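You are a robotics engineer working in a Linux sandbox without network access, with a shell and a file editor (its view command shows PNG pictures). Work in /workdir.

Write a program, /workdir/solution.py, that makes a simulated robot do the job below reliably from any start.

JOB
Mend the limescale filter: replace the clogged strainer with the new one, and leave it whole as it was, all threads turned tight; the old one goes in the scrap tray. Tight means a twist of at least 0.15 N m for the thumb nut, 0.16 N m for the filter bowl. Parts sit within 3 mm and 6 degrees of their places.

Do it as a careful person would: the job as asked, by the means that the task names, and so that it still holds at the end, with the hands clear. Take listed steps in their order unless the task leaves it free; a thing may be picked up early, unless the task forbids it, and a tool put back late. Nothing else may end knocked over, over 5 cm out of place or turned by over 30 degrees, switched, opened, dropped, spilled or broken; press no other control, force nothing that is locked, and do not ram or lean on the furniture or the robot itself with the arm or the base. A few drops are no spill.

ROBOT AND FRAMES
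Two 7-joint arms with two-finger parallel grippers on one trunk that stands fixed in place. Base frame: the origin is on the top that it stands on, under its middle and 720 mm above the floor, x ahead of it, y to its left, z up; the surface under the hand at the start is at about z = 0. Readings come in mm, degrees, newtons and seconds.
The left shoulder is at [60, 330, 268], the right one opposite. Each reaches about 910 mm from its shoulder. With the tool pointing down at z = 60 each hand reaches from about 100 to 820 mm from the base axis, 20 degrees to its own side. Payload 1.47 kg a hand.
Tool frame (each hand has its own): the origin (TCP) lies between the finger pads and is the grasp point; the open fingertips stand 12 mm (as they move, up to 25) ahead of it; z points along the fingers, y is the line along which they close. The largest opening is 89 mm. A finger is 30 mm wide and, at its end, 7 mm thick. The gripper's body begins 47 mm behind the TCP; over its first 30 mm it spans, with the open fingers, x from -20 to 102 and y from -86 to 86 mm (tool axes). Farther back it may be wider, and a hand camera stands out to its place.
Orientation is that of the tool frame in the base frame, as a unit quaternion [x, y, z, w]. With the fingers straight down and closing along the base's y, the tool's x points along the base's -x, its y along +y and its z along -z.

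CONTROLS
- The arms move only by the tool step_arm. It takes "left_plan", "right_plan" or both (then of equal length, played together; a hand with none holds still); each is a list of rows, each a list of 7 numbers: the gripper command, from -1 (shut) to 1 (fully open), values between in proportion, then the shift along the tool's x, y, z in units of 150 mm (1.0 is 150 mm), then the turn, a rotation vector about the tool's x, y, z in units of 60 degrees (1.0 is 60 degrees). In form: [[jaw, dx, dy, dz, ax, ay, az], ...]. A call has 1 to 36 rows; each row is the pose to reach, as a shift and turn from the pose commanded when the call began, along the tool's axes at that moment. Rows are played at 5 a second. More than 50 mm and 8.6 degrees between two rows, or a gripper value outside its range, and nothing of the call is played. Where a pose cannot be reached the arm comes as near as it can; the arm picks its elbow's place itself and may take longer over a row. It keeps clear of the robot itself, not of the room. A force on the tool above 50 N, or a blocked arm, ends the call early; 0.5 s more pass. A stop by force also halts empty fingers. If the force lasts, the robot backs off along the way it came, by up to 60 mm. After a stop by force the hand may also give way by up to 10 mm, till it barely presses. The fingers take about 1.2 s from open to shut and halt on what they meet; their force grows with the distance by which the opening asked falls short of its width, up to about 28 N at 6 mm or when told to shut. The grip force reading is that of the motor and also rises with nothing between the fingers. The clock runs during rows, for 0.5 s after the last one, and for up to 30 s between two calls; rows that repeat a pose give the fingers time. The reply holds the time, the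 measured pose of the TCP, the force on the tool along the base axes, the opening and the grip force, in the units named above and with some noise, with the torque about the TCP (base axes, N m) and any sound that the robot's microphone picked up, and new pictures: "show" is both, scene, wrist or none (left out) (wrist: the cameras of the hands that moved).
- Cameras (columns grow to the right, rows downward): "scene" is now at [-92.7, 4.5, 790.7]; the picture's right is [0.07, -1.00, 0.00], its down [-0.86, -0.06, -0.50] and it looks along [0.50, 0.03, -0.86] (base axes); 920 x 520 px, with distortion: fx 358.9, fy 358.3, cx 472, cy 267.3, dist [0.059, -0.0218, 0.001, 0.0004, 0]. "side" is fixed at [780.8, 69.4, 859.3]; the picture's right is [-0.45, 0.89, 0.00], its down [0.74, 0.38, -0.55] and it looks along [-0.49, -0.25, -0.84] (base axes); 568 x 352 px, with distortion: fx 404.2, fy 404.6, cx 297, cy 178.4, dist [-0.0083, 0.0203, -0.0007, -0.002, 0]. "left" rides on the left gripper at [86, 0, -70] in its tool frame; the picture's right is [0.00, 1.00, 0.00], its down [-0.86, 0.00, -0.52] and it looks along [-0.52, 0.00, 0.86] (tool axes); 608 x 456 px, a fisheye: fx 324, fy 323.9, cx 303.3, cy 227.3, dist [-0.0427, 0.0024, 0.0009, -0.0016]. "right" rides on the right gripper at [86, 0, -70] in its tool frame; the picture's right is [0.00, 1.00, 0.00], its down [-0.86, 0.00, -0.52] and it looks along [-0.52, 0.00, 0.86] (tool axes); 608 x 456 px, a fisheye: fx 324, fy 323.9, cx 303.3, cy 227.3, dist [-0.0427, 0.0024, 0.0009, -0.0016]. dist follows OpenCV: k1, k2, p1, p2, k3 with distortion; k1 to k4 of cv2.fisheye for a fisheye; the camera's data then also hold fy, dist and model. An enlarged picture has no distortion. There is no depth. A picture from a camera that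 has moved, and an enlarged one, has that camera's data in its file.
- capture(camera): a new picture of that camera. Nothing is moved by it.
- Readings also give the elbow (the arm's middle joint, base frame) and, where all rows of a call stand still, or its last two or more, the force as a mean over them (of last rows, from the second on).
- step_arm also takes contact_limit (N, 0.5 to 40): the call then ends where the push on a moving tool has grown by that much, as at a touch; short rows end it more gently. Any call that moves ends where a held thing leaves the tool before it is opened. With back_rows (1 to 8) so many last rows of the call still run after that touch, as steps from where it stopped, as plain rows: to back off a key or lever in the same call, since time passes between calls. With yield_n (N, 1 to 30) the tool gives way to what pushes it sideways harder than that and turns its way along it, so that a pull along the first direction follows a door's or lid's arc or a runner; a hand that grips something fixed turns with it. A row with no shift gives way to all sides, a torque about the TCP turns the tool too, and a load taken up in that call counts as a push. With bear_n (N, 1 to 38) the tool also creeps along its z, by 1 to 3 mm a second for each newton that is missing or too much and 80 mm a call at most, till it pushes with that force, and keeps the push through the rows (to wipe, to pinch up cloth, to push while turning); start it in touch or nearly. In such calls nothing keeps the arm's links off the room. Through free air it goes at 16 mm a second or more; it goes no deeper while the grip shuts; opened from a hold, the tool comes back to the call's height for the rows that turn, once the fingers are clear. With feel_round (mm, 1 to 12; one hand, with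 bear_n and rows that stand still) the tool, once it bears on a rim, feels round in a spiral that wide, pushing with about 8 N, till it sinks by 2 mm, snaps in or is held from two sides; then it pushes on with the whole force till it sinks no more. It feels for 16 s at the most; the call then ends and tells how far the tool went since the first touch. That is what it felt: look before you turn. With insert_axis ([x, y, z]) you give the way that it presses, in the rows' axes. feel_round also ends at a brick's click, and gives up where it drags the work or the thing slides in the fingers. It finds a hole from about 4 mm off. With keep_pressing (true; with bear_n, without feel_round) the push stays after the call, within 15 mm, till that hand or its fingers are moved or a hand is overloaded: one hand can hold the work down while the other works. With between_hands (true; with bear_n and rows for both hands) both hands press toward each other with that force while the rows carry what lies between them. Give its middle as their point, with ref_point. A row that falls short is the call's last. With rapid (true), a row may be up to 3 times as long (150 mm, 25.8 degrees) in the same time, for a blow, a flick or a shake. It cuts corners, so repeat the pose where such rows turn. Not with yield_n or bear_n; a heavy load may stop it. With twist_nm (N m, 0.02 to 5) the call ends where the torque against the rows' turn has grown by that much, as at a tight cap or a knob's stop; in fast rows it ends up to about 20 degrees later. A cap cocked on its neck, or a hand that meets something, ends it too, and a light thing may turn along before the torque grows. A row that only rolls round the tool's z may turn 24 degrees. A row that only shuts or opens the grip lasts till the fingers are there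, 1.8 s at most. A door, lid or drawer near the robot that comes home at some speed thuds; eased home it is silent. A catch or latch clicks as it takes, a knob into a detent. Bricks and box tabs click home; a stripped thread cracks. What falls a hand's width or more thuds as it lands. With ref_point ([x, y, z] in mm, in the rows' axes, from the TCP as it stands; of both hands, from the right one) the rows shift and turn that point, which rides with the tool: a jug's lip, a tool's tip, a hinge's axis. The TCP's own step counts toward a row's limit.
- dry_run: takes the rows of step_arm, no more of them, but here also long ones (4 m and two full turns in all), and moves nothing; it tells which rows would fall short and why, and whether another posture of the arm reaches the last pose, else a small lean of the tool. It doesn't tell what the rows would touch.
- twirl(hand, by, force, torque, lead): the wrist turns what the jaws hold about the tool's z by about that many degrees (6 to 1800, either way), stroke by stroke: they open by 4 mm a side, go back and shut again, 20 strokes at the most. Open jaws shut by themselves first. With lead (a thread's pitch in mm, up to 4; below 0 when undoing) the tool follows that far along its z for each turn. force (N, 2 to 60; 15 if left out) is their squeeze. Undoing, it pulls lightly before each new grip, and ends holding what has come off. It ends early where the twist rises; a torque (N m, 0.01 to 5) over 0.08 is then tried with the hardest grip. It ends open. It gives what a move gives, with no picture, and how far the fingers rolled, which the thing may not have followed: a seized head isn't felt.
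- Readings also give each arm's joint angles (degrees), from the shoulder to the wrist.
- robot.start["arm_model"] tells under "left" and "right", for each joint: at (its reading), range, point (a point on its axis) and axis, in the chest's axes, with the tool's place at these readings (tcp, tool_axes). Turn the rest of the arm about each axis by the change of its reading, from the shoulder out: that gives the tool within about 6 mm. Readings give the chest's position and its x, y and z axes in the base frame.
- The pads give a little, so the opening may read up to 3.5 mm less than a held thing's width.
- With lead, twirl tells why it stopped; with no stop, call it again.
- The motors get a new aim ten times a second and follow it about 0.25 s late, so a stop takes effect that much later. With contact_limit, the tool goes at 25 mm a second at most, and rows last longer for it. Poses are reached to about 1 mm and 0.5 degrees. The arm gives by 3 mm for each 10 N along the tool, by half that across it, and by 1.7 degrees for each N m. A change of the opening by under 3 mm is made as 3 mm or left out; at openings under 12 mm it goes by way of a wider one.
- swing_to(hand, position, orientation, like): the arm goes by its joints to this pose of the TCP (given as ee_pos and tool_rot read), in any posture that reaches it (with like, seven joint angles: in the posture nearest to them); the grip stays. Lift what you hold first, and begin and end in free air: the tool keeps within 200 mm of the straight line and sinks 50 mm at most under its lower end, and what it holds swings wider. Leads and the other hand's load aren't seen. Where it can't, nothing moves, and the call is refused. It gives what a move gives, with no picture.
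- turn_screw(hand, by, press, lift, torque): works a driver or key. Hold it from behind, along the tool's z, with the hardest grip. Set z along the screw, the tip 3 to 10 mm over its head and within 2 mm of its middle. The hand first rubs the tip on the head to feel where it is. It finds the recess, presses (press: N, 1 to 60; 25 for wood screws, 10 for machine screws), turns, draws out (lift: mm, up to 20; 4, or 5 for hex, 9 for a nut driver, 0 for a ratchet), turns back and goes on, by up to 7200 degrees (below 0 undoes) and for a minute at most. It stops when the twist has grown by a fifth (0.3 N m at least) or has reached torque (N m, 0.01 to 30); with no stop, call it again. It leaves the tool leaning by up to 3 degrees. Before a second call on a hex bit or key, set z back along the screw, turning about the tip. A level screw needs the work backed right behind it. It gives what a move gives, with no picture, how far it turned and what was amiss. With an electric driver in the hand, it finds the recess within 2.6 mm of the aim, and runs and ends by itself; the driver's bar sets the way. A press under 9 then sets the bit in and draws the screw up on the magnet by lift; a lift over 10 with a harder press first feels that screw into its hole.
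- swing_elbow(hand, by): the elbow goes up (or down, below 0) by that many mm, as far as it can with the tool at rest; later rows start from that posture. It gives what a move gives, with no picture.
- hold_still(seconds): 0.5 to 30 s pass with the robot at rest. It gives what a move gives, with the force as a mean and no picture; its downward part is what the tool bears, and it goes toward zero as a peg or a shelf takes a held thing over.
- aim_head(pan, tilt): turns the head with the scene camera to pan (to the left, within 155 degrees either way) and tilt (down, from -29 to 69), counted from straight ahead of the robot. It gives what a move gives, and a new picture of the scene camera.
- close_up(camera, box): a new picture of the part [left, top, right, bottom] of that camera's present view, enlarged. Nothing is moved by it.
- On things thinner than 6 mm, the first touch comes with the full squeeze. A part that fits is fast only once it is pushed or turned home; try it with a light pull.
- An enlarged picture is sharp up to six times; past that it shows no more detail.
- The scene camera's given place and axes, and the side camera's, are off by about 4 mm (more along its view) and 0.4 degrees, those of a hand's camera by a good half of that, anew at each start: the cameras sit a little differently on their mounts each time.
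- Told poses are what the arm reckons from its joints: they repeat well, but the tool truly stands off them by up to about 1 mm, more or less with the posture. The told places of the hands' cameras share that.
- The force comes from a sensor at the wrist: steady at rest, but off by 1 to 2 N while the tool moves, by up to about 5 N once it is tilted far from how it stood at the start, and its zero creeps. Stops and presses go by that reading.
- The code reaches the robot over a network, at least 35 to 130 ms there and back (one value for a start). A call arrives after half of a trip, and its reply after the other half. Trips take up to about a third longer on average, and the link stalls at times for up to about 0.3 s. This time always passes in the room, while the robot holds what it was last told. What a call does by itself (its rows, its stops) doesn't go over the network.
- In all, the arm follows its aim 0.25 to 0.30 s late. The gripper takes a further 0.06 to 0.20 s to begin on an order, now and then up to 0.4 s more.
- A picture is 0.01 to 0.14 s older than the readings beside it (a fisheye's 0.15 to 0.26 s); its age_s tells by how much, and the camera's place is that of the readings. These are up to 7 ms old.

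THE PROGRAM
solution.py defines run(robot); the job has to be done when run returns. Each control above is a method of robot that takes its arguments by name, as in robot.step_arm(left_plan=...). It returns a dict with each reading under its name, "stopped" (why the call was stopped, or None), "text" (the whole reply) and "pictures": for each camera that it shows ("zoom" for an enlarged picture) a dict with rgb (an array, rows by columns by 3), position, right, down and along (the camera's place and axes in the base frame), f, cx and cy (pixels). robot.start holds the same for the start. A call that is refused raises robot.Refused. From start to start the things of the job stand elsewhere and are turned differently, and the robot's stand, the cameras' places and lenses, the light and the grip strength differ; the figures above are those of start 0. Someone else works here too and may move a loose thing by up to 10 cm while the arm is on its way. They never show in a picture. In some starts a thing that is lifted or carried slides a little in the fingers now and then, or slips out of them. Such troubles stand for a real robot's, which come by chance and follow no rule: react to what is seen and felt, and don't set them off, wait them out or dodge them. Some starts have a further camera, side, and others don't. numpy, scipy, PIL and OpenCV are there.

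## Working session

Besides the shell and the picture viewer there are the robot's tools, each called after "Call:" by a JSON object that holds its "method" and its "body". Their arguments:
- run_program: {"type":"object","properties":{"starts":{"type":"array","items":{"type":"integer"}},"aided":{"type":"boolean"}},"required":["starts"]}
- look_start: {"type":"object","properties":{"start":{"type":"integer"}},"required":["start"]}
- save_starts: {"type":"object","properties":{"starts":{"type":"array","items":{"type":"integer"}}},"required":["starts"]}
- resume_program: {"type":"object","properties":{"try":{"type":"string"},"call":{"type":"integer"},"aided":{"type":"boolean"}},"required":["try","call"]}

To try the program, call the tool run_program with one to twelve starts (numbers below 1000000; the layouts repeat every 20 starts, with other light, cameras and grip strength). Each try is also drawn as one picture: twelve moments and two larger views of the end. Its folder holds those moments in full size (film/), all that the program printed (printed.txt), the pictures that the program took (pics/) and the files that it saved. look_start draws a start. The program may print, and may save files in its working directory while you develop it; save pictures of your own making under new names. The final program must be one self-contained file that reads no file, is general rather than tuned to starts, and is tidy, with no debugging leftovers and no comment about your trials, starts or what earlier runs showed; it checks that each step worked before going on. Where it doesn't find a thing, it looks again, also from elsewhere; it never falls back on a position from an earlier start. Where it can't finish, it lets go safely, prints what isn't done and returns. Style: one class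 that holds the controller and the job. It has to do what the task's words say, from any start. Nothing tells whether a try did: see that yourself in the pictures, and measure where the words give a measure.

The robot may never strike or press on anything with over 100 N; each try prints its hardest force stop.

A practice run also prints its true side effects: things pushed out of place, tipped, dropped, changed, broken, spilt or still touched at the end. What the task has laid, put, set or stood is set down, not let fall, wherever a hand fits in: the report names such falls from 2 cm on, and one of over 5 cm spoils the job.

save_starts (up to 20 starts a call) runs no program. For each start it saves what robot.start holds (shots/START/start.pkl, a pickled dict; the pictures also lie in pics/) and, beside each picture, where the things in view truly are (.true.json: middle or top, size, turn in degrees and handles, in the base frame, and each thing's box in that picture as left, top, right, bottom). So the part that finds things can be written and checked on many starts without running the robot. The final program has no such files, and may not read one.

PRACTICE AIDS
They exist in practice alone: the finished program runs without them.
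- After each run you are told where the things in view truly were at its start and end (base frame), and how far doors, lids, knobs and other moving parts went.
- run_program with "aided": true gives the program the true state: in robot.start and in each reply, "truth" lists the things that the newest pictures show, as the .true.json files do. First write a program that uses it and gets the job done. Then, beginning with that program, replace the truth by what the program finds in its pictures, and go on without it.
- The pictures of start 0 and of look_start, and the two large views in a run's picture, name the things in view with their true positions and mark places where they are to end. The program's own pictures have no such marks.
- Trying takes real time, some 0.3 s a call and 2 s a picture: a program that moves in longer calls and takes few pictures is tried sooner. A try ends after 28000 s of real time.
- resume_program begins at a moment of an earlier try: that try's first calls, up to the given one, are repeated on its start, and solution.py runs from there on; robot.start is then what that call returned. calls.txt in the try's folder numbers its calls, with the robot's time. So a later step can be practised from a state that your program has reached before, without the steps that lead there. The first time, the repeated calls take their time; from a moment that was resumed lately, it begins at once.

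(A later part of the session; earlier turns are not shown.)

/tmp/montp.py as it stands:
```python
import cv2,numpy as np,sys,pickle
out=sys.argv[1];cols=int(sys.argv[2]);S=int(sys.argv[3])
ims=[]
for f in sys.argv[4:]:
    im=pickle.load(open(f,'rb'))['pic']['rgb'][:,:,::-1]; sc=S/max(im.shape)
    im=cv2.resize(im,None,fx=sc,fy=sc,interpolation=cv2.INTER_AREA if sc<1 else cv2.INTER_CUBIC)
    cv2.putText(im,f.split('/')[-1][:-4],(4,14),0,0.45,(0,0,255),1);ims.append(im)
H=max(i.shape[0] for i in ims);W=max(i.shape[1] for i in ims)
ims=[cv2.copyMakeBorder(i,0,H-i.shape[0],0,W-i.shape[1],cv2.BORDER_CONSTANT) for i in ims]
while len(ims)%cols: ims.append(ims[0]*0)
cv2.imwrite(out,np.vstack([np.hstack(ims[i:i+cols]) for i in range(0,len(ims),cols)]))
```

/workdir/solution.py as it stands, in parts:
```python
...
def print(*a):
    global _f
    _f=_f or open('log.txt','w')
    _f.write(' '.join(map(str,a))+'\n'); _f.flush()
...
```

Call:
{"method": "run_program", "body": {"starts": [2,4,5,11,14,18], "aided": true}}

```text
start 2: the program ran to its end; ended at 169 s after 90 calls; force stops 0; side effects: none; picture: runs/008_start2/film.png
truly, at the start (base frame, mm): filter head middle [357.0, -98.0, 60.0], turned -42.0 degrees; new strainer middle [161.0, 84.0, 16.0], turned -33.0 degrees; spacer disc middle [357.0, -98.0, 60.0], turned -42.0 degrees; carbon cartridge middle [357.0, -98.0, 75.0], turned -42.0 degrees; softener cartridge middle [357.0, -98.0, 97.0], turned -42.0 degrees; thumb nut middle [357.0, -98.0, 114.0], turned -42.0 degrees; filter bowl middle [357.0, -98.0, 84.0], turned -42.0 degrees; clogged strainer middle [357.0, -98.0, 45.0], turned -42.0 degrees; filter scrap tray top [463.0, -213.0, 5.0], turned -55.0 degrees;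 scrap tray middle [463.0, -213.0, 13.0], turned -55.0 degrees; wet flannel middle [903.0, -483.0, 55.0], its own corners [[980.0, -381.0, 43.0], [915.0, -440.0, 43.0], [821.0, -609.0, 43.0], [1001.0, -517.0, 44.0]], 49% lying open; limescale filter leaflet middle [483.0, 106.0, 133.0], turned -49.0 degrees; spares tray middle [161.0, 84.0, 8.0], turned -33.0 degrees; damp guest towel middle [724.0, -721.0, 55.0], its own corners [[767.0, -635.0, 43.0], [658.0, -666.0, 43.0], [677.0, -898.0, 43.0], [867.0, -728.0, 44.0]], 49% lying open
truly, at the end (base frame, mm): filter head middle [357.0, -98.0, 60.0], turned -42.0 degrees; new strainer middle [161.0, 84.0, 16.0], turned -33.0 degrees; spacer disc middle [357.0, -98.0, 60.0], turned -42.0 degrees; carbon cartridge middle [357.0, -98.0, 75.0], turned -42.0 degrees; softener cartridge middle [357.0, -98.0, 97.0], turned -42.0 degrees; thumb nut middle [357.0, -98.0, 114.0], turned -51.0 degrees; filter bowl middle [188.0, -110.0, 58.0], turned -41.0 degrees; clogged strainer middle [357.0, -98.0, 45.0], turned -42.0 degrees; filter scrap tray top [463.0, -213.0, 5.0], turned -55.0 degrees; scrap tray middle [463.0, -213.0, 13.0], turned -55.0 degrees; limescale filter leaflet middle [483.0, 106.0, 133.0], turned -49.0 degrees; spares tray middle [161.0, 84.0, 8.0], turned -33.0 degrees

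start 4: the program ran to its end; ended at 161 s after 90 calls; force stops 0; side effects: none; picture: runs/008_start4/film.png
truly, at the start (base frame, mm): filter head middle [365.0, -114.0, 60.0], turned -62.0 degrees; new strainer middle [205.0, 36.0, 16.0], turned -72.0 degrees; spacer disc middle [365.0, -114.0, 60.0], turned -62.0 degrees; carbon cartridge middle [365.0, -114.0, 75.0], turned -62.0 degrees; softener cartridge middle [365.0, -114.0, 97.0], turned -62.0 degrees; thumb nut middle [365.0, -114.0, 114.0], turned -62.0 degrees; filter bowl middle [365.0, -114.0, 84.0], turned -62.0 degrees; clogged strainer middle [365.0, -114.0, 45.0], turned -62.0 degrees; filter scrap tray top [491.0, -279.0, 5.0], turned -45.0 degrees; limescale filter leaflet middle [519.0, 81.0, 133.0], turned -42.0 degrees; scrap tray middle [491.0, -279.0, 13.0], turned -45.0 degrees; wet flannel middle [939.0, -519.0, 55.0], its own corners [[1015.0, -416.0, 43.0], [950.0, -475.0, 43.0], [857.0, -644.0, 43.0], [1037.0, -552.0, 44.0]], 49% lying open; spares tray middle [205.0, 36.0, 8.0], turned -72.0 degrees
truly, at the end (base frame, mm): filter head middle [365.0, -114.0, 60.0], turned -62.0 degrees; new strainer middle [205.0, 36.0, 16.0], turned -72.0 degrees; spacer disc middle [365.0, -114.0, 60.0], turned -62.0 degrees; carbon cartridge middle [365.0, -114.0, 75.0], turned -62.0 degrees; softener cartridge middle [365.0, -114.0, 97.0], turned -62.0 degrees; thumb nut middle [365.0, -114.0, 114.0], turned -73.0 degrees; filter bowl middle [189.0, -111.0, 58.0], turned -59.0 degrees; clogged strainer middle [365.0, -114.0, 45.0], turned -62.0 degrees; filter scrap tray top [491.0, -279.0, 5.0], turned -45.0 degrees; scrap tray middle [491.0, -279.0, 13.0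], turned -45.0 degrees; limescale filter leaflet middle [519.0, 81.0, 133.0], turned -42.0 degrees; spares tray middle [205.0, 36.0, 8.0], turned -72.0 degrees

start 5: the program ran to its end; ended at 158 s after 90 calls; force stops 0; side effects: none; picture: runs/008_start5/film.png
truly, at the start (base frame, mm): filter head middle [214.0, 126.0, 60.0], turned -78.0 degrees; new strainer middle [255.0, 308.0, 16.0], turned -71.0 degrees; spacer disc middle [214.0, 126.0, 60.0], turned -78.0 degrees; carbon cartridge middle [214.0, 126.0, 75.0], turned -78.0 degrees; softener cartridge middle [214.0, 126.0, 97.0], turned -78.0 degrees; thumb nut middle [214.0, 126.0, 114.0], turned -78.0 degrees; filter bowl middle [214.0, 126.0, 84.0], turned -78.0 degrees; clogged strainer middle [214.0, 126.0, 45.0], turned -78.0 degrees; filter scrap tray top [279.0, -137.0, 5.0], turned -99.0 degrees; limescale filter leaflet middle [519.0, 116.0, 133.0], turned -88.0 degrees; spares tray middle [255.0, 308.0, 8.0], turned -71.0 degrees; scrap tray middle [279.0, -137.0, 13.0], turned -99.0 degrees
truly, at the end (base frame, mm): filter head middle [214.0, 126.0, 60.0], turned -79.0 degrees; new strainer middle [255.0, 308.0, 16.0], turned -71.0 degrees; spacer disc middle [214.0, 126.0, 60.0], turned -79.0 degrees; carbon cartridge middle [214.0, 126.0, 75.0], turned -79.0 degrees; softener cartridge middle [214.0, 126.0, 97.0], turned -79.0 degrees; thumb nut middle [214.0, 126.0, 114.0], turned -89.0 degrees; filter bowl middle [300.0, -10.0, 58.0], turned -117.0 degrees; clogged strainer middle [214.0, 126.0, 45.0], turned -79.0 degrees; filter scrap tray top [279.0, -137.0, 5.0], turned -99.0 degrees; spares tray middle [255.0, 308.0, 8.0], turned -71.0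 degrees; scrap tray middle [279.0, -137.0, 13.0], turned -99.0 degrees; limescale filter leaflet middle [519.0, 116.0, 133.0], turned -88.0 degrees

start 11: the program ran to its end; ended at 157 s after 90 calls; force stops 0; side effects: none; picture: runs/008_start11/film.png
truly, at the start (base frame, mm): filter head middle [313.0, -90.0, 60.0], turned -56.0 degrees; new strainer middle [203.0, 18.0, 16.0], turned -53.0 degrees; spacer disc middle [313.0, -90.0, 60.0], turned -56.0 degrees; carbon cartridge middle [313.0, -90.0, 75.0], turned -56.0 degrees; softener cartridge middle [313.0, -90.0, 97.0], turned -56.0 degrees; thumb nut middle [313.0, -90.0, 114.0], turned -56.0 degrees; filter bowl middle [313.0, -90.0, 84.0], turned -56.0 degrees; clogged strainer middle [313.0, -90.0, 45.0], turned -56.0 degrees; filter scrap tray top [517.0, -272.0, 5.0], turned -41.0 degrees; limescale filter leaflet middle [522.0, 65.0, 133.0], turned -40.0 degrees; spares tray middle [203.0, 18.0, 8.0], turned -53.0 degrees; scrap tray middle [517.0, -272.0, 13.0], turned -41.0 degrees
truly, at the end (base frame, mm): filter head middle [313.0, -90.0, 60.0], turned -55.0 degrees; new strainer middle [203.0, 18.0, 16.0], turned -53.0 degrees; spacer disc middle [313.0, -90.0, 60.0], turned -56.0 degrees; carbon cartridge middle [313.0, -90.0, 75.0], turned -56.0 degrees; softener cartridge middle [313.0, -90.0, 97.0], turned -56.0 degrees; thumb nut middle [313.0, -90.0, 114.0], turned -66.0 degrees; filter bowl middle [191.0, -110.0, 58.0], turned -60.0 degrees; clogged strainer middle [313.0, -90.0, 45.0], turned -55.0 degrees; filter scrap tray top [517.0, -272.0, 5.0], turned -41.0 degrees; spares tray middle [203.0, 18.0, 8.0], turned -53.0 degrees; limescale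 filter leaflet middle [522.0, 65.0, 133.0], turned -40.0 degrees; scrap tray middle [517.0, -272.0, 13.0], turned -41.0 degrees

start 14: the program ran to its end; ended at 155 s after 90 calls; force stops 0; side effects: none; picture: runs/008_start14/film.png
truly, at the start (base frame, mm): filter head middle [217.0, 125.0, 60.0], turned -61.0 degrees; new strainer middle [261.0, 314.0, 16.0], turned -90.0 degrees; spacer disc middle [217.0, 125.0, 60.0], turned -61.0 degrees; carbon cartridge middle [217.0, 125.0, 75.0], turned -61.0 degrees; softener cartridge middle [217.0, 125.0, 97.0], turned -61.0 degrees; thumb nut middle [217.0, 125.0, 114.0], turned -61.0 degrees; filter bowl middle [217.0, 125.0, 84.0], turned -61.0 degrees; clogged strainer middle [217.0, 125.0, 45.0], turned -61.0 degrees; filter scrap tray top [278.0, -132.0, 5.0], turned -89.0 degrees; limescale filter leaflet middle [521.0, 99.0, 133.0], turned -86.0 degrees; spares tray middle [261.0, 314.0, 8.0], turned -90.0 degrees; scrap tray middle [278.0, -132.0, 13.0], turned -89.0 degrees
truly, at the end (base frame, mm): filter head middle [217.0, 125.0, 60.0], turned -62.0 degrees; new strainer middle [261.0, 314.0, 16.0], turned -90.0 degrees; spacer disc middle [217.0, 125.0, 60.0], turned -62.0 degrees; carbon cartridge middle [217.0, 125.0, 75.0], turned -62.0 degrees; softener cartridge middle [217.0, 125.0, 97.0], turned -62.0 degrees; thumb nut middle [217.0, 125.0, 114.0], turned -68.0 degrees; filter bowl middle [297.0, -10.0, 58.0], turned -100.0 degrees; clogged strainer middle [217.0, 125.0, 45.0], turned -62.0 degrees; filter scrap tray top [278.0, -132.0, 5.0], turned -89.0 degrees; spares tray middle [261.0, 314.0, 8.0], turned -90.0 degrees; scrap tray middle [278.0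, -132.0, 13.0], turned -89.0 degrees; limescale filter leaflet middle [521.0, 99.0, 133.0], turned -86.0 degrees

start 18: the program ran to its end; ended at 157 s after 90 calls; force stops 0; side effects: none; picture: runs/008_start18/film.png
truly, at the start (base frame, mm): filter head middle [386.0, -102.0, 60.0], turned -15.0 degrees; new strainer middle [205.0, 28.0, 16.0], turned -17.0 degrees; spacer disc middle [386.0, -102.0, 60.0], turned -15.0 degrees; carbon cartridge middle [386.0, -102.0, 75.0], turned -15.0 degrees; softener cartridge middle [386.0, -102.0, 97.0], turned -15.0 degrees; thumb nut middle [386.0, -102.0, 114.0], turned -15.0 degrees; filter bowl middle [386.0, -102.0, 84.0], turned -15.0 degrees; clogged strainer middle [386.0, -102.0, 45.0], turned -15.0 degrees; filter scrap tray top [529.0, -282.0, 5.0], turned -54.0 degrees; scrap tray middle [529.0, -282.0, 13.0], turned -54.0 degrees; limescale filter leaflet middle [508.0, 96.0, 133.0], turned -47.0 degrees; wet flannel middle [939.0, -519.0, 55.0], its own corners [[1015.0, -416.0, 43.0], [950.0, -475.0, 43.0], [857.0, -644.0, 43.0], [1037.0, -552.0, 44.0]], 49% lying open; spares tray middle [205.0, 28.0, 8.0], turned -17.0 degrees
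truly, at the end (base frame, mm): filter head middle [385.0, -103.0, 60.0], turned -18.0 degrees; new strainer middle [205.0, 28.0, 16.0], turned -17.0 degrees; spacer disc middle [385.0, -103.0, 60.0], turned -18.0 degrees; carbon cartridge middle [385.0, -103.0, 75.0], turned -18.0 degrees; softener cartridge middle [386.0, -103.0, 97.0], turned -18.0 degrees; thumb nut middle [385.0, -103.0, 114.0], turned -28.0 degrees; filter bowl middle [188.0, -109.0, 58.0], turned -13.0 degrees; clogged strainer middle [385.0, -103.0, 45.0], turned -18.0 degrees; filter scrap tray top [529.0, -282.0, 5.0], turned -54.0 degrees; limescale filter leaflet middle [508.0, 96.0, 133.0], turned -47.0 degrees; spares tray middle [205.0, 28.0, 8.0], turned -17.0 degrees; scrap tray middle [529.0, -282.0, 13.0], turned -54.0 degrees
```

```bash
cd /workdir && python3 - <<'E'
import re
for s in (2,4,5,11,14,18):
    L=open(f'runs/008_start{s}/log.txt').read().split('\n')
    out=[];last=None
    for i,l in enumerate(L):
        m=re.match(r'(\d+) (\S+) t (\S+) \[.*?, .*?, (.*?)\] phi (\S+) e (\[.*?\]) (\[.*?\]) F (\[.*?\]) M \[.*?, .*?, (.*?)\] gap (\S+) \S+ q (\[.*?\]) (.*)',l)
        if 'refused' in l: out.append(l)
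        if m and m[2] in('btight','loose','tight','twist','twirl','still','swing') or m and m[2]=='grip' and L[i+1].strip().startswith('T') and 'head' in L[i+1]:
            y=re.findall(r"\], (\S+),",L[i+1]) if L[i+1].strip().startswith('T') else []
            if m[2]!=last: out.append('\n  '+m[2]); last=m[2]
            if m[2]=='swing': out.append(m[11]); continue
            out.append('(%s,%s%s)'%('%.0f'%((float(y[0])-float(y[1])+180)%360-180) if len(y)==2 else '?',m[9],'S' if 'stopped' in m[12] else ''))
            if m[2]=='twirl' or not m[12].endswith('[]'): out.append(m[12][:300])
    print(s,' '.join(out))
E
python3 /tmp/montp.py v/a.png 2 800 runs/008_start{2,5}/p003_survey.pkl runs/008_start{2,5}/p004*.pkl
```

```text
2 
  swing [-61, -30, 1, 111, 0, 99, 0] [-62, -30, 1, 112, 1, 99, -1] 
  btight (80,0.03) (70,0.04) (60,0.03) (50,0.02) (40,0.01) (30,0.02) (20,0.1) (10,0.24) (0,0.29) (0,0.43) 
  loose (27,-0.04) (57,-0.01) (87,-0.02) (117,-0.01) 
  tight (107,0.0) (97,0.0) (88,0.02) (78,-0.01) (68,0.01) (58,0.0) (48,-0.02) (39,0.01) (29,0.04) (19,0.04) (10,0.09) (3,0.18) (-4,0.31) (-10,0.38) (-10,0.18) (-10,0.06) (-10,0.37) (-10,0.25) 
  still (?,0.17) (?,0.17) (?,-0.13) (?,0.15) 
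  grip (-10,0.0) 
  loose (67,-0.01) 
  twist (0,-0.15S) (-4,-0.32S) (-6,-0.33S) 
  grip (-6,0.0) 
  loose (69,0.0) 
  twirl (-9,-0.01) the twist at the wrist rose to the torque asked for ['fingers rolled: 62.0', 'strokes: 3'] refused row 1 steps farther than a row can; nothing moved
4 
  swing [-60, -30, 0, 111, 0, 99, 0] [-61, -30, 0, 111, 0, 99, -1] 
  btight (81,0.03) (71,0.03) (61,0.03) (51,0.04) (41,0.04) (31,0.04) (21,0.13) (11,0.24) (1,0.29) (0,0.48) 
  loose (24,-0.02) (54,0.04) (83,-0.01) (113,-0.02) 
  tight (104,0.03) (94,0.01) (83,0.02) (73,0.02) (64,0.01) (53,0.02) (43,-0.02) (33,0.0) (23,-0.04) (13,0.07) (3,0.19) (-5,0.35) (-10,0.37) (-10,0.18) (-10,0.17) (-10,0.37) (-10,0.21) (-10,0.17) 
  still (?,-0.1) (?,-0.1) (?,0.01) (?,-0.1) 
  grip (-10,0.0) 
  loose (84,-0.02) 
  twist (-2,-0.26S) (-4,-0.27S) (-6,-0.33S) 
  grip (-6,0.0) 
  loose (87,0.02) 
  twirl (-11,0.0) the twist at the wrist rose to the torque asked for ['fingers rolled: 83.0', 'strokes: 3'] refused row 1 steps farther than a row can; nothing moved
5 
  swing [-61, -30, 1, 112, 0, 99, -1] [-61, -30, 1, 112, 0, 99, 0] 
  btight (80,0.03) (69,0.02) (59,0.0) (50,0.01) (40,-0.02) (30,0.0) (20,0.11) (10,0.23) (0,0.28) (0,0.46) 
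  loose (28,-0.04) (58,0.01) (88,0.0) (118,0.01) 
  tight (108,0.0) (98,-0.01) (88,0.0) (78,0.01) (68,-0.01) (58,-0.01) (48,0.0) (38,-0.01) (28,0.02) (18,-0.01) (8,0.05) (-2,0.25) (-1,0.12) (-3,0.25) (-9,0.34) (-9,0.19) (-9,0.0) (-9,0.4) 
  still (?,0.3) (?,0.25) (?,0.18) (?,0.17) 
  grip (-9,-0.02) 
  loose (79,0.01) 
  twist (-2,-0.15S) (-5,-0.26S) (-8,-0.31S) 
  grip (-8,-0.02) 
  loose (80,-0.02) 
  twirl (-10,-0.02) the twist at the wrist rose to the torque asked for ['fingers rolled: 83.0', 'strokes: 3'] refused row 1 steps farther than a row can; nothing moved
11 
  swing [-61, -30, 1, 111, 0, 99, -1] [-61, -30, 1, 111, 0, 99, 0] 
  btight (80,0.02) (70,0.0) (60,0.02) (50,0.01) (41,0.04) (31,0.03) (21,0.13) (11,0.21) (1,0.27) (0,0.4) 
  loose (26,-0.01) (56,-0.04) (85,-0.03) (115,-0.03) 
  tight (106,0.02) (95,0.03) (86,0.02) (75,0.01) (65,-0.01) (56,0.02) (45,0.0) (35,-0.03) (24,-0.01) (15,0.06) (2,0.2) (2,0.35) (2,0.18) (2,0.2) (2,0.3) (2,0.21) (2,0.13) (1,0.27) 
  still (?,0.27) (?,0.21) (?,0.13) (?,-0.01) 
  grip (1,0.0) 
  loose (87,-0.02) 
  twist (-1,-0.24S) (-3,-0.26S) (-6,-0.31S) 
  grip (-6,0.0) 
  loose (87,-0.04) 
  twirl (-11,0.01) the twist at the wrist rose to the torque asked for ['fingers rolled: 85.0', 'strokes: 3'] refused row 1 steps farther than a row can; nothing moved
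14 
  swing [-58, -30, -2, 111, -1, 99, 1] [-61, -30, 1, 112, 1, 99, -1] 
  btight (80,0.03) (70,0.04) (60,0.03) (50,0.03) (40,0.04) (30,0.04) (20,0.13) (10,0.23) (0,0.3) (0,0.45) 
  loose (29,-0.02) (59,-0.01) (89,0.01) (119,-0.01) 
  tight (109,0.02) (99,0.02) (89,0.01) (79,0.01) (69,0.02) (59,0.01) (49,0.02) (39,-0.01) (29,0.05) (19,0.03) (9,-0.07) (-1,0.22) (-8,0.43) (-9,0.25) (-9,0.07) (-9,0.37) (-9,0.27) (-9,0.08) 
  still (?,0.06) (?,-0.12) (?,-0.03) (?,0.01) 
  grip (-9,0.0) 
  loose (61,0.02) 
  twist (2,-0.13S) (-2,-0.26S) (-5,-0.27S) 
  grip (-5,0.0) 
  loose (89,0.0) 
  twirl (-6,0.01) the twist at the wrist rose to the torque asked for ['fingers rolled: 84.0', 'strokes: 3'] refused row 1 steps farther than a row can; nothing moved
18 
  swing [-61, -30, 1, 111, 0, 99, 0] [-61, -30, 1, 112, 0, 99, -1] 
  btight (80,0.04) (70,0.03) (60,0.02) (50,0.03) (40,0.04) (30,0.03) (20,0.14) (10,0.24) (0,0.27) (0,0.54) 
  loose (30,0.01) (60,0.01) (90,0.03) (120,-0.03) 
  tight (111,0.0) (101,-0.01) (91,-0.02) (81,0.02) (71,0.0) (62,-0.03) (52,0.01) (42,0.0) (32,0.02) (23,0.03) (18,0.03) (9,0.11) (-1,0.27) (-9,0.43) (-10,0.28) (-10,0.15) (-10,0.31) (-10,0.27) 
  still (?,0.18) (?,0.22) (?,0.22) (?,0.1) 
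  grip (-10,0.0) 
  loose (71,0.02) 
  twist (-4,-0.27S) (-6,-0.28S) (-8,-0.27S) 
  grip (-8,-0.02) 
  loose (72,0.01) 
  twirl (-10,0.0) the twist at the wrist rose to the torque asked for ['fingers rolled: 63.0', 'strokes: 3'] refused row 1 steps farther than a row can; nothing moved
```

View /workdir/v/a.png

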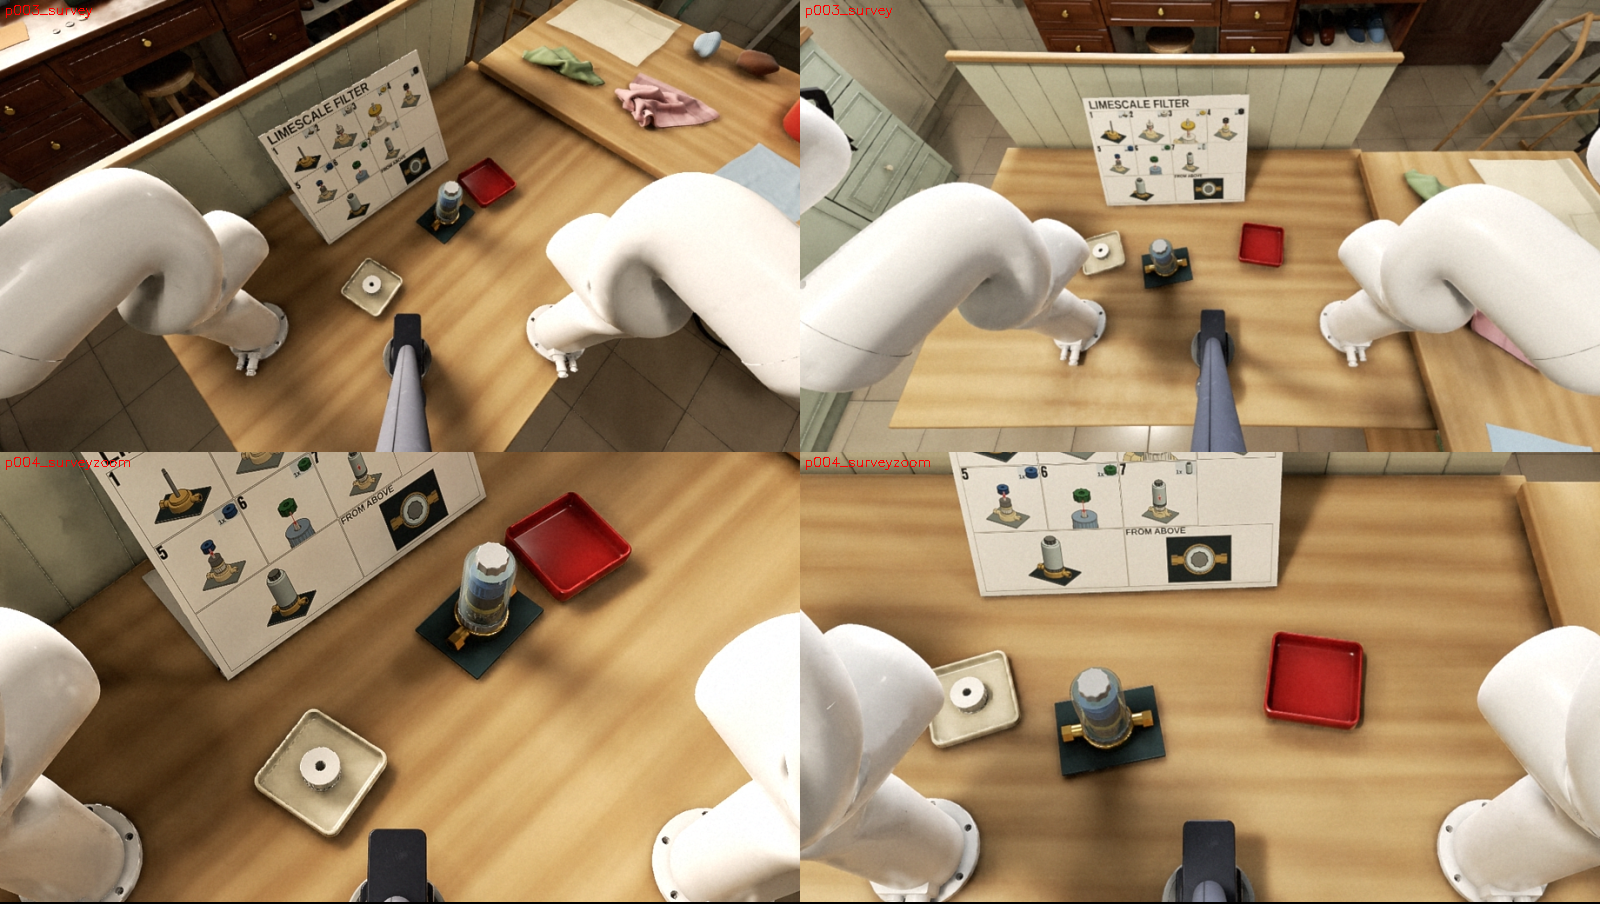

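```bash
cd /workdir && cat > dev/vis.py <<'E'
import numpy as np, cv2, pickle, glob
def load(p): return pickle.load(open(glob.glob(p)[0],'rb'))
def T(d,n):
    for t in d['truth']:
        if t['name']==n: return t
def project(pic, points):
    seen=(np.asarray(points,float)-pic['position'])@np.array([pic['right'],pic['down'],pic['along']]).T
    xy=seen[...,:2]/np.maximum(seen[...,2:],1.0)
    k=pic.get('dist')
    if k is not None:
        r=np.linalg.norm(xy,axis=-1,keepdims=True)+1e-9
        if pic.get('model')=='fisheye':
            t=np.arctan(r); xy=xy*t/r*np.polyval([*k[::-1],1],t*t)
        else: xy=xy*np.polyval([k[4],k[1],k[0],1],np.minimum(r*r,2.5))
    return xy*[pic['f'],pic.get('fy',pic['f'])]+[pic['cx'],pic['cy']]
def rect(pic,c,z,half,res,img=None):
    a=np.arange(-half,half+1e-6,res); d=np.array(pic['position'][:2])-c[:2]; d/=np.linalg.norm(d); e=np.array([d[1],-d[0]])
    P=np.array(c[:2])-a[:,None,None]*d+a[None,:,None]*e
    uv=project(pic,np.dstack([P,np.full(P.shape[:2],z)])).astype(np.float32)
    return cv2.remap(pic['rgb'] if img is None else img,uv,None,cv2.INTER_CUBIC)
E
python3 - <<'E'
import sys; sys.path.insert(0,'dev')
from vis import *
ims=[]
for f,n,z,half in(('runs/007_start1/p008*','filter bowl',142,25),('runs/007_start1/p014*','filter bowl',142,25),('runs/007_start1/p047*','thumb nut',120,25),('runs/006_start0/p199*','softener cartridge',22,25)):
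    d=load(f); im=rect(d['pic'],np.array(T(d,n)['centre']),z,half,half/300)
    for k in range(0,601,60): im[k,::6]=im[::6,k]=(255,0,0)
    ims.append(im)
for f in('runs/006_start0/p154*','runs/006_start8/p*on_rod*'): ims.append(cv2.resize(load(f)['pic']['rgb'][:400,100:500],(601,601),interpolation=cv2.INTER_CUBIC))
cv2.imwrite('v/a.png',np.vstack([np.hstack(ims[:3]),np.hstack(ims[3:])])[:,:,::-1])
E
```

```text
(no output)
```

View /workdir/v/a.png

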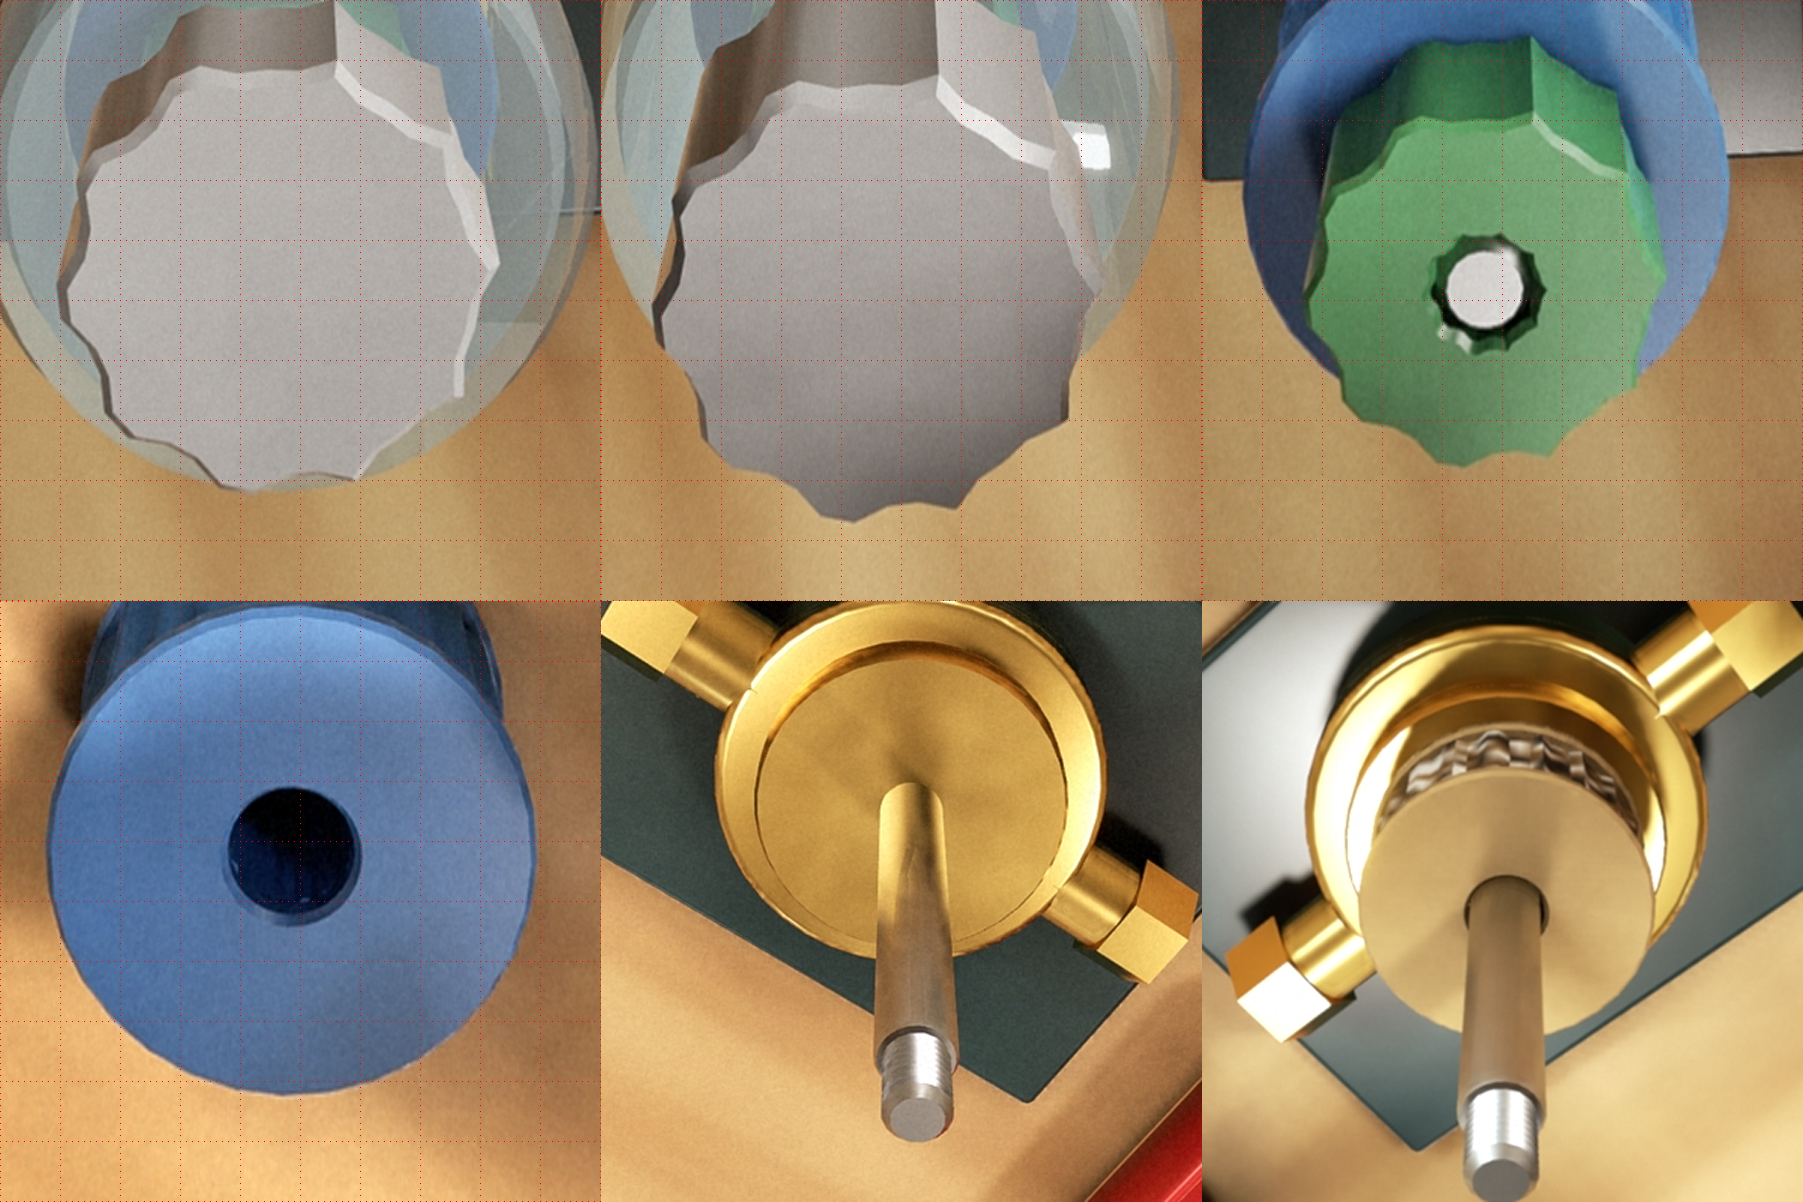

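```bash
cd /workdir && cat >> dev/vis.py <<'E'
from scipy.optimize import differential_evolution, least_squares
from scipy.spatial.transform import Rotation as Rot
NB=12
def edge_gaps(pic):
    if 'gaps' in pic: return pic['gaps']
    sm=cv2.GaussianBlur(pic['rgb'].astype(np.float32),(0,0),1.3)
    gx,gy=cv2.Sobel(sm,-1,1,0),cv2.Sobel(sm,-1,0,1)
    k=np.hypot(gx,gy).argmax(2)[...,None]
    gx,gy=(np.take_along_axis(g,k,2)[...,0] for g in(gx,gy))
    noise=np.median(np.hypot(gx,gy))
    e=cv2.Canny((gx*8).astype(np.int16),(gy*8).astype(np.int16),8*1.8*noise,8*3.5*noise,L2gradient=True)>0
    ang=np.arctan2(gy,gx)+np.pi/2
    pic['edges']=e; pic['noise']=noise
    pic['gaps']=np.array([cv2.distanceTransform((~(e&(np.abs(np.sin(ang-b*np.pi/NB))<0.33))).astype(np.uint8),cv2.DIST_L2,5) for b in range(NB)])
    return pic['gaps']
def arc(r,z,a0=0,a1=360,n=60,depth=0,phase=0):
    a=np.radians(np.linspace(a0,a1,n+1))
    r=np.reshape(r,(-1,1))-np.reshape(depth,(-1,1))*np.abs(np.sin(5*(a-np.radians(np.reshape(phase,(-1,1))))))
    return np.stack(np.broadcast_arrays(r*np.cos(a),r*np.sin(a),np.reshape(z,(-1,1))+0*a),-1)
def view_frame(pic,o):
    d=np.append(pic['position'][:2]-o[:2],0); d/=np.linalg.norm(d)
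    return np.array([d,[-d[1],d[0],0],[0,0,1]]).T
def place(c,o,Fr,q):
    t=np.radians(q[3])[:,None]
    x=c[...,0]*np.cos(t)+c[...,2]*np.sin(t)+q[0][:,None]; z=c[...,2]*np.cos(t)-c[...,0]*np.sin(t)+q[2][:,None]
    return np.stack([x,c[...,1]+q[1][:,None],z],-1)@Fr.T+o
def dists(pic,curves):
    G=edge_gaps(pic); out=[]
    for c in curves:
        uv=project(pic,c); m=np.rint((uv[:,1:]+uv[:,:-1])/2).astype(int); t=np.diff(uv,axis=1)
        b=np.rint(np.arctan2(t[...,1],t[...,0])*NB/np.pi).astype(int)%NB
        ins=(m[...,0]>=0)&(m[...,0]<G.shape[2])&(m[...,1]>=0)&(m[...,1]<G.shape[1])
        out.append(np.where(ins,G[b,m[...,1]*ins,m[...,0]*ins],99))
    return np.concatenate(out,1)
def fit(pic,o,model,bounds,Fr=None,pop=200,it=45,seed=0):
    o=np.array(o,float); Fr=view_frame(pic,o) if Fr is None else Fr
    mm=np.linalg.norm(o-pic['position'])/pic['f']
    def D(q): return dists(pic,[place(c,o,Fr,q) for c in model(q)])*mm
    def cost(q):
        d=D(q); return -(0.5/(1+(d/0.25)**2)+0.5/(1+(d/1.2)**2)).mean(1)
    B=np.array([(-b,b) if np.isscalar(b) else b for b in bounds],float); B[:,1]+=1e-6
    init=np.random.default_rng(seed).uniform(B[:,0],B[:,1],(pop,len(B)))
    r=differential_evolution(cost,B,init=init,maxiter=it,tol=1e-3,vectorized=True,updating='deferred',polish=False,seed=seed,recombination=.9)
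    q=r.x[:,None]
    return r.x,o+Fr@r.x[:3],(D(q)<.35).mean(),[project(pic,place(c,o,Fr,q))[0] for c in model(q)]
def draw(pic,cs,txt='',S=480):
    im=pic['rgb'].copy(); im[pic['edges']]=(0,255,255)
    for c in cs:
        for p in c: cv2.circle(im,(int(round(p[0])),int(round(p[1]))),1,(255,0,0),-1)
    a=np.concatenate(cs); m=(a.min(0)+a.max(0))/2; h=(a.max(0)-a.min(0)).max()*.6+10; s=S/2/h
    im=cv2.warpAffine(im,np.array([[s,0,S/2-s*m[0]],[0,s,S/2-s*m[1]]]),(S,S))
    cv2.putText(im,txt,(4,14),0,.5,(255,255,255),1); return im
def sheet(ims,cols,out='v/a.png'):
    ims=list(ims)
    while len(ims)%cols: ims.append(ims[0]*0)
    cv2.imwrite(out,np.vstack([np.hstack(ims[i:i+cols]) for i in range(0,len(ims),cols)])[:,:,::-1])
E
cat > /tmp/t1.py <<'E'
import sys,time; sys.path.insert(0,'dev')
from vis import *
np.set_printoptions(precision=2,suppress=True,linewidth=200)
ims=[]
for s in(1,2,3,7,10,15):
  for f in sorted(glob.glob(f'runs/007_start{s}/p*cal*')):
    d=load(f); o=[*T(d,'filter bowl')['centre'][:2],142]
    model=lambda q:[arc(q[5]-q[7],0,n=100,depth=q[6],phase=q[4]),arc(q[5],-q[7],-130,130,n=72,depth=q[6],phase=q[4])]
    t=time.time(); q,p,sc,cs=fit(d['pic'],o,model,[8,8,0,0,20,(17,19.5),(.8,2),(.4,1.4)],pop=300,it=80)
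    print(s,q,round(sc,2),round(d['pic']['noise'],1),round(time.time()-t,2))
    if s in(2,10): ims.append(draw(d['pic'],cs,'%.2f'%sc,400))
sheet(ims,4)
E
python3 /tmp/t1.py
```

```text
1 [ 2.81  3.09  0.    0.   11.53 18.83  1.73  1.03] 0.75 5.8 0.93
1 [  1.42   2.01   0.     0.   -14.18  18.68   1.49   0.99] 0.84 5.9 0.75
1 [ 3.09  1.88  0.    0.   -3.18 18.57  1.52  0.96] 0.74 6.7 0.62
1 [ 0.77  1.5   0.    0.   -3.08 19.    1.37  1.01] 0.82 7.3 0.66
1 [ -0.56   1.98   0.     0.   -13.35  19.21   1.7    0.95] 0.81 6.8 0.75
1 [ 0.95  3.05  0.    0.   11.8  19.37  1.78  1.03] 0.83 5.9 0.53
2 [ 0.86  0.77  0.    0.   -2.4  18.09  1.53  0.95] 0.84 5.5 0.66
2 [ 2.09  0.56  0.    0.   10.18 17.9   1.44  0.96] 0.84 4.6 0.71
2 [ 1.91  1.52  0.    0.   -9.67 18.33  1.75  0.93] 0.83 4.1 0.58
2 [ 1.73  1.5   0.    0.   -9.69 18.49  1.87  0.95] 0.84 4.0 0.71
2 [ 1.61  0.51  0.    0.   10.81 18.14  1.57  1.01] 0.84 4.9 0.81
2 [ 0.45  0.93  0.    0.   -1.44 18.19  1.55  0.95] 0.81 6.0 0.64
3 [-0.21  1.64  0.    0.   12.24 18.24  1.61  0.92] 0.79 7.7 0.73
3 [  0.37   2.43   0.     0.   -11.96  18.1    1.62   0.4 ] 0.74 6.9 0.79
3 [-0.44  2.08  0.    0.    1.85 18.6   1.93  0.92] 0.82 7.2 0.78
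3 [-0.7   1.76  0.    0.    1.08 18.36  1.68  1.01] 0.83 7.2 0.73
3 [-0.23  2.39  0.    0.   -9.76 18.26  1.58  1.02] 0.78 7.6 0.53
3 [-0.48  1.61  0.    0.   11.47 18.21  1.56  0.97] 0.84 7.8 0.57
7 [ 1.3   0.88  0.    0.    4.39 18.79  1.78  0.95] 0.79 3.9 0.78
7 [ 2.34  0.96  0.    0.   14.51 18.22  1.3   0.99] 0.82 4.0 0.7
7 [ 1.65  1.82  0.    0.   -5.8  18.88  1.8   1.01] 0.78 4.2 0.75
7 [-0.3   1.14  0.    0.   -9.23 19.03  1.69  1.06] 0.74 4.2 0.64
7 [ 0.11  0.53  0.    0.   14.59 18.79  1.42  1.05] 0.84 4.6 0.72
7 [-0.62  0.61  0.    0.    4.61 19.32  1.96  1.01] 0.78 4.7 0.71
10 [-0.3   2.02  0.    0.   -9.76 17.97  1.76  0.86] 0.79 5.7 0.87
10 [-1.18  2.94  0.    0.   10.99 17.6   1.47  0.95] 0.8 5.3 0.89
10 [-0.59  2.39  0.    0.    1.51 17.98  1.71  0.93] 0.85 5.1 0.83
10 [ 1.44  2.33  0.    0.    0.82 17.44  1.56  0.9 ] 0.82 6.3 0.92
10 [ 0.91  2.37  0.    0.   11.55 17.34  1.45  0.88] 0.82 5.9 0.8
10 [ 1.3   1.85  0.    0.   -9.92 17.67  1.91  0.88] 0.82 6.1 0.89
15 [ 2.93 -1.1   0.    0.    4.76 18.31  1.72  0.9 ] 0.79 5.6 0.65
15 [  2.63  -0.53   0.     0.   -18.82  18.18   1.41   0.9 ] 0.82 5.8 0.85
15 [ 2.21 -0.71  0.    0.   -5.88 18.3   1.7   0.96] 0.81 4.9 0.73
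15 [ 2.15 -0.66  0.    0.   -6.55 18.19  1.46  0.97] 0.81 6.3 0.61
15 [  3.1   -0.05   0.     0.   -19.92  18.08   1.38   0.94] 0.79 5.7 0.86
15 [ 3.06 -0.92  0.    0.    5.46 18.47  1.84  0.96] 0.75 5.8 0.74
```

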